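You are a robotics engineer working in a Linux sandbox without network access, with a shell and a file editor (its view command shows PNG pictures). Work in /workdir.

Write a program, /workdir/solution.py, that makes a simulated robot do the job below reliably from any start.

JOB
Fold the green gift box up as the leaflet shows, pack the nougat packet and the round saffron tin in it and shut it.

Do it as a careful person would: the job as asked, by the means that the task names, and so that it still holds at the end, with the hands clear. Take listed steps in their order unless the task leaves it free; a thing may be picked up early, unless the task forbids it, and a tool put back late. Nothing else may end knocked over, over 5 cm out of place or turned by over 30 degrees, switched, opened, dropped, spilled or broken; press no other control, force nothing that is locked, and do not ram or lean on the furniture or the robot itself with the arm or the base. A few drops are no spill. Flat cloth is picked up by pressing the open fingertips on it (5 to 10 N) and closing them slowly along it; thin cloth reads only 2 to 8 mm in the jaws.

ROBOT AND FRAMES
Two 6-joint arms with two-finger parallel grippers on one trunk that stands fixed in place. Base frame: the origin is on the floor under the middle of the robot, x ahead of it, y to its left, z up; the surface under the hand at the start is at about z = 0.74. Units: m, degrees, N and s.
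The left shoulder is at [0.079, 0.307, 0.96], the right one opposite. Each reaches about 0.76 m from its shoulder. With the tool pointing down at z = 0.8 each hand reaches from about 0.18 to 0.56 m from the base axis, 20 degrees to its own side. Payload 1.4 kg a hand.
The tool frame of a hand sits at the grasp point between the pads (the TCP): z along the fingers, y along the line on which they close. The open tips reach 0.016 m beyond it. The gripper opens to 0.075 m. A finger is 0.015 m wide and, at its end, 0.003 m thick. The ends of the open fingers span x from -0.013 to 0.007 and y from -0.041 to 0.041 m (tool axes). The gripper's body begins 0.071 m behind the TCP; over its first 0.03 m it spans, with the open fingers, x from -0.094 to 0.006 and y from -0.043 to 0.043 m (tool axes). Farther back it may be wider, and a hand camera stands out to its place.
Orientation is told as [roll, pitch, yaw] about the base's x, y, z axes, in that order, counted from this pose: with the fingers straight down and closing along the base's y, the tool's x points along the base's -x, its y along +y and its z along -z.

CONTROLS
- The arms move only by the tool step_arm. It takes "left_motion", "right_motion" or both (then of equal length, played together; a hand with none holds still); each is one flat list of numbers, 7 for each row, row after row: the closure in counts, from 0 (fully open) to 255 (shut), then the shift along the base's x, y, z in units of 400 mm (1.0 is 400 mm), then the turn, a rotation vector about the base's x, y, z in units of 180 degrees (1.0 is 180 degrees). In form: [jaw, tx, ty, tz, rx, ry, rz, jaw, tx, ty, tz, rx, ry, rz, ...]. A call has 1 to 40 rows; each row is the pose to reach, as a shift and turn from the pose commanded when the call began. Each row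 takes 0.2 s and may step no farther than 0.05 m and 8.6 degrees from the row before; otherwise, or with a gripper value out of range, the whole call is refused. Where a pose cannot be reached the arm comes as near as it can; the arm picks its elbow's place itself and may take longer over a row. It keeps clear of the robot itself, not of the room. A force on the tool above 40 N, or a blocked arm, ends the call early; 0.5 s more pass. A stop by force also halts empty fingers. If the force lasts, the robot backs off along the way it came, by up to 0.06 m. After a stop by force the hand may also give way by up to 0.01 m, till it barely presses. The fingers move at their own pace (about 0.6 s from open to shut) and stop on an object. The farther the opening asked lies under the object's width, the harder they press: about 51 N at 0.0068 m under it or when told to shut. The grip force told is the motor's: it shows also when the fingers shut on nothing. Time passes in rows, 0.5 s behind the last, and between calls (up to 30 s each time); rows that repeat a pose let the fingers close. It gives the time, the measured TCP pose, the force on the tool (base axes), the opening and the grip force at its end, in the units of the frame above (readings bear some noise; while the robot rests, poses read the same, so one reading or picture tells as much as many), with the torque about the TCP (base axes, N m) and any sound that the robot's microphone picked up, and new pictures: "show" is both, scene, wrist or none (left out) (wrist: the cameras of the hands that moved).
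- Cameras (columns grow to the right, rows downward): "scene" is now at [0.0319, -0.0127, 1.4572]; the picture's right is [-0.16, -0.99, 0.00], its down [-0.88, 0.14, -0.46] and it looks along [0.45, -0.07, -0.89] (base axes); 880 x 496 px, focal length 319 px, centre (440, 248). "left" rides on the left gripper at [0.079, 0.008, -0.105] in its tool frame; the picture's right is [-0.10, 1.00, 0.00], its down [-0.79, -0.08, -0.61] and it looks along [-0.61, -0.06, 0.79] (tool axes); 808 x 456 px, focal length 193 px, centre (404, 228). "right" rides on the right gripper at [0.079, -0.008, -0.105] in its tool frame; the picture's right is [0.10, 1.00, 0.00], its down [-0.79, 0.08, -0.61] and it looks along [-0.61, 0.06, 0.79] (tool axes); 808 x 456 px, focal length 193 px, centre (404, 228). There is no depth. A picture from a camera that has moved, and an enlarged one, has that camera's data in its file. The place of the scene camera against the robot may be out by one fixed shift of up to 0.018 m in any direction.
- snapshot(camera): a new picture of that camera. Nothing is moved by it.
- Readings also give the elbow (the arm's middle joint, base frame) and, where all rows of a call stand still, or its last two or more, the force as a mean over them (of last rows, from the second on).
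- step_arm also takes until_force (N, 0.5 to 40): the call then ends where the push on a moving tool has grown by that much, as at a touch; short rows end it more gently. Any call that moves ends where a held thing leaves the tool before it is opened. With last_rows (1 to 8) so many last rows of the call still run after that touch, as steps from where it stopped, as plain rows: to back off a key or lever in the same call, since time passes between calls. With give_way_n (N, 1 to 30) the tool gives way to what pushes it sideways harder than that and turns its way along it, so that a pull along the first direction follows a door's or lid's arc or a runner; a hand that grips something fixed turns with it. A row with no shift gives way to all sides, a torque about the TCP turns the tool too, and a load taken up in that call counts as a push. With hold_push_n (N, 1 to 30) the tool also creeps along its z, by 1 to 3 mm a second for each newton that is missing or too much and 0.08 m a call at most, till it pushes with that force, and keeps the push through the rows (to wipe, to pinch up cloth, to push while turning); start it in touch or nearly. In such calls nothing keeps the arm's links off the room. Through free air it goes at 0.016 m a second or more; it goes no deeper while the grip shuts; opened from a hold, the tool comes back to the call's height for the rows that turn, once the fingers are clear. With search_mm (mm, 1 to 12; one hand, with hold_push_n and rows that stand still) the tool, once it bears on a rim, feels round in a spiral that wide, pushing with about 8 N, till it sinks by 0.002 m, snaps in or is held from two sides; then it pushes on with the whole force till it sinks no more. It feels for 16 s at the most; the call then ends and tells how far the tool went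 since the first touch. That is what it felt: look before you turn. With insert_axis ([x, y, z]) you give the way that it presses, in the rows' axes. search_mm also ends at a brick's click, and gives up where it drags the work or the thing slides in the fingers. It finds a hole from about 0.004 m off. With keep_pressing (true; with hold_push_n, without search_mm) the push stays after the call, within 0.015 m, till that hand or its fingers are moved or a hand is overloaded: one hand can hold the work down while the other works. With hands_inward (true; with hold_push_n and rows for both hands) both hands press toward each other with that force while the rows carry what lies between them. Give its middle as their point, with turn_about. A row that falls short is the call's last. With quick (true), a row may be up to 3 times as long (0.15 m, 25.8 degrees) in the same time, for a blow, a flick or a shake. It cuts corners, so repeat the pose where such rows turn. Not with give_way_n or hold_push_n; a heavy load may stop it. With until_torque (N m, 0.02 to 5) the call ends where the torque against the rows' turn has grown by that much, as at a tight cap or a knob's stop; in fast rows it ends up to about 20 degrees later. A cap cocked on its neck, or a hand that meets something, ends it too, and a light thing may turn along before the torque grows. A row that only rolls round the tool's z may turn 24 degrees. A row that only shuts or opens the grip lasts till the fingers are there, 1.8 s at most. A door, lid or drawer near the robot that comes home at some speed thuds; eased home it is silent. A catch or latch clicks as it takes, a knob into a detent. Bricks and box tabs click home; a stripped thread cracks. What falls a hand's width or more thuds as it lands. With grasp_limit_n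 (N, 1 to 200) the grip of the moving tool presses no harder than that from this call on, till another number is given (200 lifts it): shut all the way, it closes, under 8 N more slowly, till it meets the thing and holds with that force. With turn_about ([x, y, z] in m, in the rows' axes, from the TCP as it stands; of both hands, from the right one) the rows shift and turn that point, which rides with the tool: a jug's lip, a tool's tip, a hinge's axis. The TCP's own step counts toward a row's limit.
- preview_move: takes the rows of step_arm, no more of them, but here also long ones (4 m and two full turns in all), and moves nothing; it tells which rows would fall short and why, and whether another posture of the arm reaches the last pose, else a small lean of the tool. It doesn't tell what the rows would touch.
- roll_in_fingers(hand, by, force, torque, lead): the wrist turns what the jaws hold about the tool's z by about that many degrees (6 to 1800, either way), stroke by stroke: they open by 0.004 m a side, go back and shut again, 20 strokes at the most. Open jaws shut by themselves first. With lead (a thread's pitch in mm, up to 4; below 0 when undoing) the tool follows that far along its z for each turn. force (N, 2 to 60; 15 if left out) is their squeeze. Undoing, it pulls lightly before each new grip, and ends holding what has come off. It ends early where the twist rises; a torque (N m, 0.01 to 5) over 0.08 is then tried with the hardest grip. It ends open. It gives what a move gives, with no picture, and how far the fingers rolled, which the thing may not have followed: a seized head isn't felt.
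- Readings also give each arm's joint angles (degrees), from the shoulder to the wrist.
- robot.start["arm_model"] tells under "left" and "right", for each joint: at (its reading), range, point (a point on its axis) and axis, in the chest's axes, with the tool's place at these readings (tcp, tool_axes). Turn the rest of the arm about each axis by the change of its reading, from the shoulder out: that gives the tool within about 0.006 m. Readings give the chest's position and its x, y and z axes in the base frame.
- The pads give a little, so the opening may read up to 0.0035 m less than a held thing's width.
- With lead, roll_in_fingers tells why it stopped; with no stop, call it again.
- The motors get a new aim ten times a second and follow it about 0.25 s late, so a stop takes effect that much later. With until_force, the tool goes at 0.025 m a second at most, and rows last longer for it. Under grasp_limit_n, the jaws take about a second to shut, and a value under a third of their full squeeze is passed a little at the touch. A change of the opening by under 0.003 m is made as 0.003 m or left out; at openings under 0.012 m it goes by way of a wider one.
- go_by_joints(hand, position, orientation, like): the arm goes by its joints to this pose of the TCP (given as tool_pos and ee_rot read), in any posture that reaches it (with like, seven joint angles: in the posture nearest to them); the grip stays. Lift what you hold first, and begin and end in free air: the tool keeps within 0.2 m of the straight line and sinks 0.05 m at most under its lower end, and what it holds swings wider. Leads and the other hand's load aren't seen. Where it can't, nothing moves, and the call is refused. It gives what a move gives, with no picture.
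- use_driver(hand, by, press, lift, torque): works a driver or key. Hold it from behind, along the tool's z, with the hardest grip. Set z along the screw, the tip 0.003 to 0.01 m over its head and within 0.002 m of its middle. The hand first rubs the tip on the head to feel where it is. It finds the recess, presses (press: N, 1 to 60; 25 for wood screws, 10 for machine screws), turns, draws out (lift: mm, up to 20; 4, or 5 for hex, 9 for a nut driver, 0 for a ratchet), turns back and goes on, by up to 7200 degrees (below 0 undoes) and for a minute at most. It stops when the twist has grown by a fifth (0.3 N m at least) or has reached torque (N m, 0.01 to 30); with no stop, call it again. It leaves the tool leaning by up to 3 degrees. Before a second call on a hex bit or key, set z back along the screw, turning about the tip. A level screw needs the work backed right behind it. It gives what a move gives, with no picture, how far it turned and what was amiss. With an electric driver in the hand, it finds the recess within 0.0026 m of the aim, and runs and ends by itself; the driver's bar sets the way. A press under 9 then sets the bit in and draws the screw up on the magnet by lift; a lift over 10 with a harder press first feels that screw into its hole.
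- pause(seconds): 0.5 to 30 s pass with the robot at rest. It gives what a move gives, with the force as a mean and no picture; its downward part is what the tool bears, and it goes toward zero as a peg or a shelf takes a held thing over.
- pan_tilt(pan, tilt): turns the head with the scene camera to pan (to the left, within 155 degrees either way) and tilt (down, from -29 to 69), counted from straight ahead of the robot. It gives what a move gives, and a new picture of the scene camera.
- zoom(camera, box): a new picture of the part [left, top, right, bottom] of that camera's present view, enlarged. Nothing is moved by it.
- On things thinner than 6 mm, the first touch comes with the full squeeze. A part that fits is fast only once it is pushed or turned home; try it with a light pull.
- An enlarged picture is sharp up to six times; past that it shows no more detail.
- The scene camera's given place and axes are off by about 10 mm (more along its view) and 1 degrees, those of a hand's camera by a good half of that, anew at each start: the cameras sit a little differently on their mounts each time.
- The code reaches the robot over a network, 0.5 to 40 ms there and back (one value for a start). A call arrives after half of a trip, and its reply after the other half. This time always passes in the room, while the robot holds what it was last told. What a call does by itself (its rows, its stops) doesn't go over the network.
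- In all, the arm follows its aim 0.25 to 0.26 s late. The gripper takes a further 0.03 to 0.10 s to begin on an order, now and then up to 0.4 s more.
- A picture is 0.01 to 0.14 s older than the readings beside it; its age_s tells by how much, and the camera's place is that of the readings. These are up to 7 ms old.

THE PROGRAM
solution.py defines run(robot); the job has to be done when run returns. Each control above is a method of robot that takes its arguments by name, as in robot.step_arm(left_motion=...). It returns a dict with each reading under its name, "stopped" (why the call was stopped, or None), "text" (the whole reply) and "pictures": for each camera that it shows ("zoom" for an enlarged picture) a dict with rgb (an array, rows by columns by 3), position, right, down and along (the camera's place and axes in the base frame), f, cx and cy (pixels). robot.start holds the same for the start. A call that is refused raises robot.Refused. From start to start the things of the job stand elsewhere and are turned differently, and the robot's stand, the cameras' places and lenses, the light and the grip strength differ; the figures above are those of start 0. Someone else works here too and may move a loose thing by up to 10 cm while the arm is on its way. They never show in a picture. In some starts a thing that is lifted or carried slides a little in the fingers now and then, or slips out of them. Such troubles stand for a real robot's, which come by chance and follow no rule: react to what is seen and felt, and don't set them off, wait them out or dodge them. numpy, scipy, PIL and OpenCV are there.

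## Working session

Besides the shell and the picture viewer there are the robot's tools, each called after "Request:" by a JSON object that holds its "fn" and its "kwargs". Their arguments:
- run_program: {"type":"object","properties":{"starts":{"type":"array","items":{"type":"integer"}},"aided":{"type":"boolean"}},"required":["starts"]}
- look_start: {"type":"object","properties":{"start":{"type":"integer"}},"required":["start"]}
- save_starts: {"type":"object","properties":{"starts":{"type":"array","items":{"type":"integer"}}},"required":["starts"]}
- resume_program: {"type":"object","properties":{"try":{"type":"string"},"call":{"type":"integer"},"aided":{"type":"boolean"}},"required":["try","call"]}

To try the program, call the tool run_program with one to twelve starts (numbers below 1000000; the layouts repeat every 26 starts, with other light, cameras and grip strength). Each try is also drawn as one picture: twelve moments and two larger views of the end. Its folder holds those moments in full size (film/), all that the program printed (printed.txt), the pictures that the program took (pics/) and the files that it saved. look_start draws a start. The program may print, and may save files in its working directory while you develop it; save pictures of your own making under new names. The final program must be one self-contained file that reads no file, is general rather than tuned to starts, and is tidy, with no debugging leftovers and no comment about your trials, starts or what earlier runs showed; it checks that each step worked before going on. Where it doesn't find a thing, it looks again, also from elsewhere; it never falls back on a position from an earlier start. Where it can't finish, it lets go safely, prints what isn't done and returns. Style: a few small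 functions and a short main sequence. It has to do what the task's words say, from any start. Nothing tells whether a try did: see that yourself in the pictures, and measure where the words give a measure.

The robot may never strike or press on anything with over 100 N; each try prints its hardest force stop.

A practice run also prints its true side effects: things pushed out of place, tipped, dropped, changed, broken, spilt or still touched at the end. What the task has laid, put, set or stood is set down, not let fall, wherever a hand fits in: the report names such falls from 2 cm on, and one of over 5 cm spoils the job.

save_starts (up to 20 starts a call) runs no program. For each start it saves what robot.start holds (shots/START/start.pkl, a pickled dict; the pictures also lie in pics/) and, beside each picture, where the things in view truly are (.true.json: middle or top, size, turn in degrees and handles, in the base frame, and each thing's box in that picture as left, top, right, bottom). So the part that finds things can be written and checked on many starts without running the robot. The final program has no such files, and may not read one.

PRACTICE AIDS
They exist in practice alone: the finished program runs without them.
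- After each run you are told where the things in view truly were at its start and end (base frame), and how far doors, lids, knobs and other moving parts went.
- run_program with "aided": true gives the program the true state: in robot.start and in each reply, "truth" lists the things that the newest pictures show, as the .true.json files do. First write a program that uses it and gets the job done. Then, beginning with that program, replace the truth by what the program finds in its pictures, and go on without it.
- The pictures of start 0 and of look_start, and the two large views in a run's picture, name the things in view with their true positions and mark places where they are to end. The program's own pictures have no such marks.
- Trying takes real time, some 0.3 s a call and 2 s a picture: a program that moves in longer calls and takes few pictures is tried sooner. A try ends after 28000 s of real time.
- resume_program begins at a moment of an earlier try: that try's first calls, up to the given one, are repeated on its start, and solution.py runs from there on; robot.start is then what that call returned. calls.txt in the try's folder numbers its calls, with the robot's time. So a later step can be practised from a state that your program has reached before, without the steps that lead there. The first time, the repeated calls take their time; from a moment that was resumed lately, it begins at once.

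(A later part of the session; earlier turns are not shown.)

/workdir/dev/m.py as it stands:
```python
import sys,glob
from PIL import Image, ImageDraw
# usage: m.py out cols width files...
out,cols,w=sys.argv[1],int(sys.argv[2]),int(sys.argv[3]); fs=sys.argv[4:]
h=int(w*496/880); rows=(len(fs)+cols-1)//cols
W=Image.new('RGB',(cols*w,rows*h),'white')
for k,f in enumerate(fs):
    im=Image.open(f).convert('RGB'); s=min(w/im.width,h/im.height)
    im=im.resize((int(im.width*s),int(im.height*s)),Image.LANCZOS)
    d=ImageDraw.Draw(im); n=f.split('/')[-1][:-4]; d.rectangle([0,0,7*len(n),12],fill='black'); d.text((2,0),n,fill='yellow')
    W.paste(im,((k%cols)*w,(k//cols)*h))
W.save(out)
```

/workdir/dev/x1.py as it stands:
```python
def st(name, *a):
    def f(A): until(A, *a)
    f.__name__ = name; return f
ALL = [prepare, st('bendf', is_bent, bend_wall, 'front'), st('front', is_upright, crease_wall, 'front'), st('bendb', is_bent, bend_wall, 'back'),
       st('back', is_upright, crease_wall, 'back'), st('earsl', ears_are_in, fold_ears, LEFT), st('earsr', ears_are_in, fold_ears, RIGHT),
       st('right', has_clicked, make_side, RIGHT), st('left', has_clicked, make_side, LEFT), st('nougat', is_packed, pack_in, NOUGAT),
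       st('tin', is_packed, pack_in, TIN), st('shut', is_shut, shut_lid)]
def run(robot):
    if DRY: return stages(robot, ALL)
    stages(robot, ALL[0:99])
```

```bash
cd /workdir; sed -n '/== nougat/,$p' runs/123_start9/log.txt | head -150; ls runs/123_start9/pics | tail -30; wc -l src/*.py dev/h.py dev/x1.py
```

```text
== nougat 367 1372s
S369 saf 1.14 (261,-300,762) 0 true-seen (9,5,3) -37.0 0
S371 saf 0.79 (253,-319,765) 0 true-seen (17,24,0) -37.0 0
S372 saf 0.72 (251,-322,765) 0 true-seen (19,27,0) -37.0 0
TROUBLE the hand has lost sight of the saffron tin ['pack_in:1194']
L377 withdraw n251 moved(0,0)-0 box(9,-2,0)-0 | 
RETRY pack_in saffron tin
S379 saf 1.14 (261,-300,762) 0 true-seen (9,5,3) -37.0 0
S381 saf 0.80 (252,-319,765) 0 true-seen (18,24,0) -37.0 0
S382 saf 0.74 (250,-321,765) 0 true-seen (20,26,0) -37.0 0
TROUBLE the hand has lost sight of the saffron tin ['pack_in:1194']
L387 withdraw n250 moved(0,0)-0 box(9,-2,0)-0 | 
RETRY pack_in saffron tin
S389 saf 1.14 (261,-300,762) 0 true-seen (9,5,3) -37.0 0
S391 saf 0.79 (252,-319,765) 0 true-seen (18,24,0) -37.0 0
S392 saf 0.71 (250,-321,765) 0 true-seen (20,26,0) -37.0 0
TROUBLE the hand has lost sight of the saffron tin ['pack_in:1194']
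L397 withdraw n249 moved(0,0)0 box(9,-2,0)-0 | 
RETRY pack_in saffron tin
S399 saf 1.14 (261,-300,762) 0 true-seen (9,5,3) -37.0 0
S401 saf 0.80 (252,-319,765) 0 true-seen (18,24,0) -37.0 0
S402 saf 0.70 (251,-322,765) 0 true-seen (19,27,0) -37.0 0
TROUBLE the hand has lost sight of the saffron tin ['pack_in:1194']
L407 withdraw n251 moved(0,0)0 box(9,-2,0)-0 | 
RETRY pack_in saffron tin
FAILED tin: it failed 4 times ['f:1367']
422_right.json
422_right.png
423_right.json
423_right.png
428_zoom.json
428_zoom.png
430_zoom.json
430_zoom.png
432_right.json
432_right.png
433_right.json
433_right.png
439_zoom.json
439_zoom.png
441_zoom.json
441_zoom.png
443_right.json
443_right.png
444_right.json
444_right.png
449_zoom.json
449_zoom.png
451_zoom.json
451_zoom.png
453_right.json
453_right.png
454_right.json
454_right.png
460_zoom.json
460_zoom.png
  296 src/a_arm.py
   52 src/b_card.py
  123 src/c_see.py
  134 src/d_find.py
  409 src/e_fold.py
  123 src/f_goods.py
  125 src/g_lid.py
   27 src/h_main.py
   76 dev/h.py
   10 dev/x1.py
 1375 total
```

```bash
cd /workdir; cat src/f_goods.py
```

```text
NOUGAT, TIN = 'nougat packet', 'saffron tin'
THICK, WIDE = 17, 52
SURE = {NOUGAT: 0.85, TIN: 0.75}
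# Each thing's place across the box, toward the right, and the force of its grip.
ACROSS, SQUEEZE = {NOUGAT: -33, TIN: 28}, {NOUGAT: 4, TIN: 8}
# Places for the right hand, and the camera that looks for a thing meanwhile.
LOOKOUTS = (([260, -560, 960], 'scene'), ([340, -20, 1000], 'scene'), ([400, -260, 900], 'wrist'), ([340, 0, 960], 'wrist'))


def top_of(name, yaw):
    """A thing's top seen from above at 1 mm a pixel, and a filter for the line printed round it."""
    x, y = np.tensordot(rz(-yaw)[:2, :2], np.mgrid[-56:57, -56:57] if name == NOUGAT else np.mgrid[-32:33, -32:33], 1)
    off = np.maximum(abs(x) - 41.8, abs(y) - 22.3) if name == NOUGAT else np.hypot(x, y) - 21.3
    line, flanks = np.exp(-off ** 2 / 0.6), np.exp(-(abs(off) - 2.4) ** 2 / 0.6)
    return np.float32(np.clip(4.2 - off, 0, 1) - np.exp(-off ** 2 / 3)), np.float32(flanks / flanks.sum() - line / line.sum())


def find(view, name, near, reach, tops):
    """How well the thing is seen within reach of a place, the middle of its top, and its yaw; the first height is the likeliest."""
    red, green, blue = np.moveaxis(view.rgb, 2, 0)
    shade = np.minimum(red, blue) / 255 if name == NOUGAT else (red - green) / (red + green + 30) * 2
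    offsets, tries = np.dstack(np.mgrid[-reach[0]:reach[0] + 1, -reach[1]:reach[1] + 1, 0:1][..., 0]), []
    grain = np.float32(offsets.sum(2) % 2 * 0.06)  # This keeps plain ground from matching.
    for top in tops:
        grid = offsets + [*near[:2], top]
        plan = sample(shade, view.project(grid))
        blob = (plan if name == NOUGAT else np.clip(plan, 0.16, 0.44) * 3) + grain
        for yaw in range(-90, 90, 2) if name == NOUGAT else [0]:
            body, line = top_of(name, yaw)
            scores = cv2.matchTemplate(blob, body, cv2.TM_CCOEFF_NORMED) + 2 * cv2.matchTemplate(plan, line, cv2.TM_CCORR)
            _, score, _, (column, row) = cv2.minMaxLoc(scores)
            tries.append((score - 0.2 * (top != tops[0]), grid[row + len(body) // 2, column + len(body) // 2], yaw))
    return max(tries, key=lambda found: found[0])


def locate(rig, name):
    """The middle of a thing's top and its yaw, on the table or in the box."""
    middle = np.array([440, -160, TABLE])
    for place, camera in LOOKOUTS:
        rig.move({RIGHT: rig.in_room(RIGHT, place, rz(-(place[1] + 300) / 6) @ aim(0, 25), 75)}, swing=True)
        if camera == 'wrist':
            rig.move({RIGHT: rig.at(RIGHT)}, show='wrist')
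        view = hand_view(rig, RIGHT)[0] if camera == 'wrist' else glance(rig, middle, 900)
        score, *found = find(view, name, middle, (315, 400), [TABLE + 22])
        SAW(rig, name, score, *found)  #D
        if score > SURE[name]:
            return found
    raise Failed('the %s is not to be seen' % name)


def clear_of_board(rig):
    """The least y of the box at which its right flap, and a finger beside it, keep off the board."""
    (nougat, yaw), (tin, _) = locate(rig, NOUGAT), locate(rig, TIN)
    x, y, _ = (np.mgrid[-65:66:5, -95:96:5, 0:1].reshape(3, -1).T @ rz(yaw).T + (nougat + tin) / 2).T
    return (y + np.interp(abs(x - 385), [30, 50, 85, 110], [241, 228, 228, 180])).max()


def in_box(rig, place, low=(-56, -90), high=(56, 90)):
    spot = (rz(-rig.yaw) @ (place - rig.origin))[:2]
    return (spot > low).all() and (spot < high).all()


def grip_for(rig, name, top, yaw):
    """The pose in which to grip a thing, and the hand's pitch in it."""
    def take(pitch, turned):
        spot = top - rz(turned) @ [6 * (name == NOUGAT), 0, THICK - 4]
        return rig.in_room(RIGHT, spot, rz(-turned) @ aim(0, pitch), WIDE + 9 if in_box(rig, top) else 75)
    turns = [yaw, yaw - np.copysign(180, yaw)] if name == NOUGAT else [0, 40, -40, 80]
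    choice = rig.choose(lambda c: {RIGHT: [take(*c), take(*c).but(by=[0, 0, 80])]}, list(product((28, 20, 36, 10, 2), turns)))
    return take(*choice), choice[0]


def pick(rig, name):
    """Grip a thing where the hand's camera has last seen it; gives the hand's pitch."""
    top, yaw = locate(rig, name)
    park(rig, RIGHT)
    for _ in range(4):
        above = grip_for(rig, name, top, yaw)[0].but(by=[0, 0, 70 if in_box(rig, top) else 45])
        rig.move({RIGHT: [above.but(by=[0, 0, 35]), above]}, swing=True, hold=2, show='wrist')
        heights = TABLE + THICK + np.array([3] if in_box(rig, top) else [8, 0])
        aimed, (score, top, yaw) = top, find(hand_view(rig, RIGHT)[0], name, top, (170, 170), heights)
        SAW(rig, name, score, top, yaw)  #D
        if score < SURE[name]:
            break
        take, pitch = grip_for(rig, name, top, yaw)
        if np.linalg.norm(top - aimed) < 14 and np.trace(take.axes.T @ above.axes) > 2.97:
            rig.move({RIGHT: [take.but(by=[0, 0, 25]), take]})
            rig.move({RIGHT: take.but(gap=WIDE - 4, grip=True)}, hold=8, grasp_limit_n=SQUEEZE[name])
            T(rig, RIGHT)  #D
            return pitch
    raise Failed('the hand has lost sight of the %s' % name)


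def is_loaded(rig):
    return abs(rig.width(RIGHT) - WIDE) < 8


def pack_in(rig, name):
    """Carry a thing low to the box, and lay it on the floor against the back wall, clear of the tuck flap's way."""
    shift(rig, *MIDDLE, 12)
    rig.laid.discard(name)
    pitch, held = pick(rig, name), rig.at(RIGHT)
    put = held.but(p=[0, ACROSS[name], 7], axes=aim(0, max(pitch, 26)))
    path = [held.but(by=[0, 0, 35]), put.but(p=[-10, 165, 48]), put.but(p=[-10, 150, 85]), put.but(by=[-5, 0, 78])]
    path = path[3:] if abs(held.p[1]) < 90 and abs(held.p[0]) < 56 else path
    try:
        for pose in path + [put.but(by=[-2, 0, 25]), put.but(by=[11, 0, 12]), put.but(by=[15, 0, 0], force=[0, 0, -1.5])]:
            if not is_loaded(rig):
                raise Failed('the hand does not hold the ' + name)
            rig.move({RIGHT: pose}, step=14)
            T(rig, RIGHT)  #D
        rig.laid.add(name)
    finally:
        if is_loaded(rig) and name not in rig.laid:
            rig.move({RIGHT: [rig.at(RIGHT).but(p=[*rig.at(RIGHT).p[:2], 90]), held.but(p=[*held.p[:2], 90]), held]})
        let_go(rig, RIGHT, WIDE + 8, 60)
        T(rig, RIGHT)  #D


def is_packed(rig, name):
    return name in rig.laid and in_box(rig, locate(rig, name)[0], (-3 if name == NOUGAT else -15, -44), (32, 44))
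```

```bash
cd /workdir; python3 dev/m.py /tmp/m.png 1 1200 runs/123_start9/pics/422_right.png runs/123_start9/pics/423_right.png; cat src/a_arm.py
```

```text
import contextlib
import re
from itertools import islice, product

import cv2
import numpy as np
from scipy.ndimage import map_coordinates
from scipy.optimize import least_squares

# Lengths are in mm. The box frame has its origin under the middle of the box's floor, x toward
# the lid, y to the left and z up. Hand poses are written for the left hand and mirrored for the right.
LEFT, RIGHT = 1, -1
NAME = {LEFT: 'left', RIGHT: 'right'}
TABLE = 740.0
TRIES = 4
STIFFNESS = np.array([80, 80, 80, 10, 10, 10]) * 1000.0
EASY_POSTURE = np.radians([0, 30, 80, 30, 90, 0])
# Spheres (x, y, z, radius) that wrap the hand, in tool axes.
HAND_SPHERES = np.array([[0, 30, 0, 15], [0, -30, 0, 15], [-75, 28, -72, 25], [-75, -28, -72, 25], [-20, 28, -72, 25],
                         [-20, -28, -72, 25], [-44, 0, -135, 42], [30, 0, -130, 25], [95, 0, -115, 36]])


class Failed(Exception):
    """A step did not work."""


def turn(vector):
    return cv2.Rodrigues(np.asarray(vector, float))[0]


def turn_vector(matrix):
    return cv2.Rodrigues(matrix)[0].ravel()


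def rx(deg): return turn([np.radians(deg), 0, 0])
def ry(deg): return turn([0, np.radians(deg), 0])
def rz(deg): return turn([0, 0, np.radians(deg)])
def sin(deg): return np.sin(np.radians(deg))
def cos(deg): return np.cos(np.radians(deg))


def aim(lean=0, pitch=0, yaw=0):
    """Tool axes: the hand leans outward and toward the robot; at yaw 90 the jaws close along x."""
    return rx(-lean) @ ry(-pitch) @ rz(-yaw) @ np.diag([-1.0, 1, -1])


class Pose:
    """A fingertip's place, the tool's axes, the opening, which tip (1, -1, 0 for midway) and the force and torque to exert."""

    def __init__(self, p, axes, gap=0, tip=0, force=(0, 0, 0), grip=False, torque=(0, 0, 0)):
        self.p, self.axes, self.gap, self.tip = np.array(p, float), axes, gap, tip
        self.force, self.grip, self.torque = np.array(force, float), grip, np.array(torque, float)

    def but(self, by=0, **changes):
        return Pose(**{**vars(self), 'p': self.p + by, **changes})

    def slack(self):
        return self.but(force=(0, 0, 0), torque=(0, 0, 0))

    def back(self, distance):
        return self.slack().but(by=-distance * self.axes[:, 2])

    def turned(self, matrix, about):
        return self.but(p=about + matrix @ (self.p - about), axes=matrix @ self.axes)

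    def toward(self, other, t):
        def mix(a, b): return a + t * (b - a)
        axes = turn(t * turn_vector(other.axes @ self.axes.T)) @ self.axes
        return Pose(mix(self.p, other.p), axes, mix(self.gap, other.gap), mix(self.tip, other.tip),
                    mix(self.force, other.force), other.grip, mix(self.torque, other.torque))

    def rows_to(self, other, step):
        angle = np.degrees(np.linalg.norm(turn_vector(other.axes @ self.axes.T)))
        return max(np.linalg.norm(other.p - self.p) / step, angle / min(6, step / 2 + 1),
                   np.linalg.norm(other.force - self.force) / 2.5, abs(other.gap - self.gap) / 15)

    def offset(self):
        return np.array([1.5, self.tip * (self.gap / 2 + 1), 16])

    def jaw(self):
        return 255 if self.grip else int(round(255 * (1 - np.clip(self.gap, 0, 75) / 75)))


class Arm:
    """Kinematics of one arm, and the joint angles that it was last sent to."""

    def __init__(self, start, side):
        model, used = start['arm_model'][NAME[side]], [0, 1, 3, 4, 5, 6]
        chest = np.array(start['chest position'])
        self.side, self.name = side, NAME[side]
        self.at, self.limits = np.radians(model['at'])[used], np.radians(model['range'])[used]
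        self.points = (np.array(model['point'])[used] + chest) * 1000
        self.axes = np.array([a / np.linalg.norm(a) for a in np.array(model['axis'])[used]])
        self.tcp, self.tool = (np.array(model['tcp']) + chest) * 1000, turn(turn_vector(np.array(model['tool_axes']).T))
        self.error, self.mount = np.zeros(6), np.zeros(6)
        self.sent, self.wanted, self.lead, self.pose = self.read(start), self.read(start), np.zeros(6), None
        self.target, self.astray = np.r_[self.sent, 0], False

    def read(self, reply):
        return np.radians(np.delete(reply[self.name + '_joint angles'], 2))

    def forward(self, q):
        """TCP, tool axes, Jacobian and a point on each joint's axis."""
        rot, shift, axes, points = np.eye(3), np.zeros(3), [], []
        for axis, point, angle in zip(self.axes, self.points, q - self.at):
            axes.append(rot @ axis)
            points.append(rot @ point + shift)
            rot = rot @ turn(axis * angle)
            shift = points[-1] - rot @ point
        tcp, axes, points = rot @ self.tcp + shift, np.array(axes), np.array(points)
        return tcp, rot @ self.tool, np.vstack([np.cross(axes, tcp - points).T, axes.T]), points

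    def inverse(self, tcp, axes, q):
        """Joint readings that truly put the tool there, or None."""
        weight = np.array([1, 1, 1, 200, 200, 200])
        for q in (q, EASY_POSTURE):
            for _ in range(40):
                p, rot, jac, _ = self.forward(q + self.error)
                miss, jac = np.r_[tcp - p, turn_vector(axes @ rot.T)] * weight, jac * weight[:, None]
                if np.linalg.norm(miss) < 0.05:
                    return q
                step = np.linalg.solve(jac.T @ jac + 30 * np.eye(6), jac.T @ miss)
                q = np.clip(q + step * min(1, 0.4 / np.abs(step).max()), *self.limits.T)
        return None

    def lag(self, q):
        """How far each joint trails its command; the shoulder's friction grows with the arm's reach."""
        joints = self.forward(q)[3]
        elbow, wrist = (joints[[2, 4]] - joints[1])[:, :2] @ (joints[4] - joints[1])[:2] / np.linalg.norm((joints[4] - joints[1])[:2])
        return np.radians([0.3, 0.35 + abs(0.00105 * elbow + 0.00175 * wrist), 0.75, 0.8, 0.88, 0.75])

    def rows_to(self, q):
        (p0, r0), (p1, r1) = self.forward(self.sent)[:2], self.forward(q)[:2]
        return int(max(np.linalg.norm(p1 - p0) / 45, np.linalg.norm(turn_vector(r1 @ r0.T)) / np.radians(7.8))) + 1

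    def spheres(self, q):
        tcp, rot, _, j = self.forward(q)
        links = [j[4], j[3], (2 * j[3] + j[2]) / 3, (j[3] + 2 * j[2]) / 3, j[2]]
        return np.vstack([tcp + HAND_SPHERES[:, :3] @ rot.T, links]), np.r_[HAND_SPHERES[:, 3], 50, 59, 50, 50, 60]


class Rig:
    """Moves both arms through poses given in the box frame, allowing for their soft, sticky joints."""

    def __init__(self, robot):
        self.robot, self.reply = robot, robot.start
        self.arms = {side: Arm(robot.start, side) for side in NAME}
        self.origin, self.yaw, self.folds = np.array([370, 130, TABLE]), 0.0, {(0, 'floor'): 0}
        self.scene, self.view, self.berth, self.clicks, self.laid = None, None, None, 0, set()

    def frame(self, side):
        return rz(self.yaw) @ np.diag([1.0, side, 1])

    def expect(self, side=0, **angles):
        """Note the angles at which creases should now stand; side 0 is for those in the middle."""
        self.folds.update({(side, panel.replace('_', ' ')): angle for panel, angle in angles.items()})

    def in_room(self, side, place, axes, gap=0):
        """The pose for a place in the base frame."""
        return Pose(self.frame(side).T @ (place - self.origin), rz(-side * self.yaw) @ axes, gap)

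    def tool(self, side, pose):
        frame = self.frame(side)
        return self.origin + frame @ (pose.p - pose.axes @ pose.offset()), frame @ pose.axes @ np.diag([1.0, side, 1])

    def pose_of(self, side, q, like):
        tcp, rot = self.arms[side].forward(q + self.arms[side].error)[:2]
        axes = self.frame(side).T @ rot @ np.diag([1.0, side, 1])
        return like.but(p=self.frame(side).T @ (tcp - self.origin) + axes @ like.offset(), axes=axes)

    def tip(self, side):
        """Where the fingertip is by the readings."""
        arm = self.arms[side]
        return self.pose_of(side, arm.read(self.reply), arm.pose).p

    def at(self, side):
        return self.arms[side].pose

    def set_box(self, origin, yaw):
        self.origin, self.yaw = np.array(origin, float), yaw
        for side, arm in self.arms.items():
            arm.pose = arm.pose and self.pose_of(side, arm.wanted, arm.pose)

    def solve(self, side, pose, q):
        q = self.arms[side].inverse(*self.tool(side, pose), q)
        if q is None:
            raise Failed('the %s hand cannot reach %s' % (NAME[side], pose.p.round()))
        return q

    def plan(self, paths, step, swing):
        """Joint angles and poses, row by row, for hands that keep in step; with swing, the first pose is reached by the joints."""
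        rows = {side: [(self.arms[side].wanted, self.at(side))] for side in paths}
        for index, goals in enumerate(zip(*paths.values())):
            legs = [(side, goal, *rows[side][-1]) for side, goal in zip(paths, goals)]
            if swing and index == 0:
                changes = [self.solve(side, goal, q) - q for side, goal, q, _ in legs]
                count = int(np.degrees(np.abs(changes).max()) / 4) + 1
                for (side, goal, q, _), change in zip(legs, changes):
                    rows[side] += [(q + change * (i + 1) / count, goal) for i in range(count)]
                continue
            count = int(max(last.rows_to(goal, step) for _, goal, _, last in legs)) + 1
            for side, goal, q, last in legs:
                for i in range(count):
                    between = last.toward(goal, (i + 1) / count)
                    q = self.solve(side, between, q)
                    rows[side].append((q, between))
        return {side: plan[1:] for side, plan in rows.items()}

    def targets(self, side, rows):
        """Joint targets that lead the wanted ones by the friction's lag and by the force to exert."""
        arm, out = self.arms[side], []
        for q, pose in rows:
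            arm.lead = np.clip(arm.lead + (q - arm.wanted) / np.radians(0.15), -1, 1)
            arm.wanted, arm.pose = q, pose
            load = np.r_[self.frame(side) @ pose.force, side * self.frame(side) @ pose.torque]
            push = arm.forward(q + arm.error)[2].T @ load / STIFFNESS
            target = np.clip(q + arm.lag(q) * arm.lead + push, arm.limits[:, 0] + 0.005, arm.limits[:, 1] - 0.005)
            arm.target = np.r_[target, pose.jaw()]
            out.append(arm.target)
        return out

    def send(self, targets, options):
        """One call with the first of the targets (rows of {side: joints and jaw}); gives those that remain."""
        starts = {side: self.arms[side].forward(self.arms[side].sent)[:2] for side in targets[0]}
        motions, done, sent = {side: [] for side in starts}, [0], [None]
        while done[-1] < len(targets) and len(done) <= 40:
            row = targets[done[-1]]
            parts = max(self.arms[side].rows_to(target[:6]) for side, target in row.items())
            for side, target in row.items():
                arm, (p0, r0) = self.arms[side], starts[side]
                arm.sent = arm.sent + (target[:6] - arm.sent) / parts
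                p, r = arm.forward(arm.sent)[:2]
                motions[side] += [target[6], *((p - p0) / 400), *(turn_vector(r @ r0.T) / np.pi)]
            done.append(done[-1] + (parts == 1))
            sent.append({side: arm.sent for side, arm in self.arms.items()})
        self.reply = self.robot.step_arm(**{NAME[s] + '_motion': [float(v) for v in m] for s, m in motions.items()}, **options)
        self.clicks += self.reply['text'].count('click')
        stopped, short = self.reply['stopped'], re.search(r'(\w+) hand out of reach.*row (\d+):.*short by (?!0\.0 m).*', self.reply['text'])
        if not stopped and not short:
            return targets[done[-1]:]
        for side, arm in self.arms.items():
            arm.sent = arm.read(self.reply) if stopped else sent[int(short[2])][side]
            arm.astray |= not stopped and arm.name == short[1]
        if stopped and 'left the tool' in stopped:
            still = {side: arm.target for side, arm in self.arms.items()}
            return [{**still, **row} for row in targets[done[int(re.search(r'row (\d+)', stopped)[1]) - 1]:]]
        for side, arm in self.arms.items():
            arm.wanted, arm.lead = arm.read(self.reply), np.zeros(6)
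            arm.pose = self.pose_of(side, arm.wanted, arm.pose.slack())
        raise Failed('a move ended early: ' + (stopped or short[0]))

    def move(self, paths, step=12, swing=False, hold=1, **options):
        """Run one hand or both ({side: pose or poses}) along straight lines, step mm a row."""
        plans = self.plan({side: p if isinstance(p, list) else [p] for side, p in paths.items()}, step, swing)
        targets = [dict(zip(plans, row)) for row in zip(*[self.targets(side, plan) for side, plan in plans.items()])]
        targets += targets[-1:] * hold
        while targets:
            targets = self.send(targets, options)

    def restart(self, side):
        """After a move fell short, command the arm to where it is, so that later moves count from a known pose."""
        arm, now = self.arms[side], self.reply
        with contextlib.suppress(self.robot.Refused):
            self.reply = self.robot.go_by_joints(hand=arm.name, position=now[arm.name + '_tool_pos'],
                                                 orientation=now[arm.name + '_ee_rot'], like=now[arm.name + '_joint angles'])
            arm.sent, arm.astray = arm.read(now), False

    def width(self, side):
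        return self.reply[NAME[side] + '_grip_width'] * 1000

    def room(self, paths):
        """Least slack (mm or degrees) along the paths: to joint limits, the trunk and the other arm."""
        slack, spheres = [], {s: [a.spheres(a.wanted)] for s, a in self.arms.items()}
        for side, poses in paths.items():
            arm, q, spheres[side] = self.arms[side], EASY_POSTURE, []
            for pose in poses:
                q = arm.inverse(*self.tool(side, pose), q)
                if q is None:
                    return -99
                slack.append(3 * np.degrees(np.abs(arm.limits - q[:, None]).min()))
                centres, radii = arm.spheres(q)
                spheres[side].append((centres, radii))
                slack.append((np.linalg.norm(np.maximum(centres[:, [0, 2]] - [160, 875], 0), axis=1) - radii).min())
        slack += [(np.linalg.norm(a[:, None] - b, axis=2) - ra[:, None] - rb).min()
                  for a, ra in spheres[LEFT] for b, rb in spheres[RIGHT]]
        return min(slack)

    def choose(self, paths_for, choices, enough=20):
        """The first of the choices whose paths leave enough room, else the roomiest."""
        rooms = []
        for choice in choices:
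            rooms.append(self.room(paths_for(choice)))
            if rooms[-1] >= enough:
                break
        return choices[int(np.argmax(rooms))]
```

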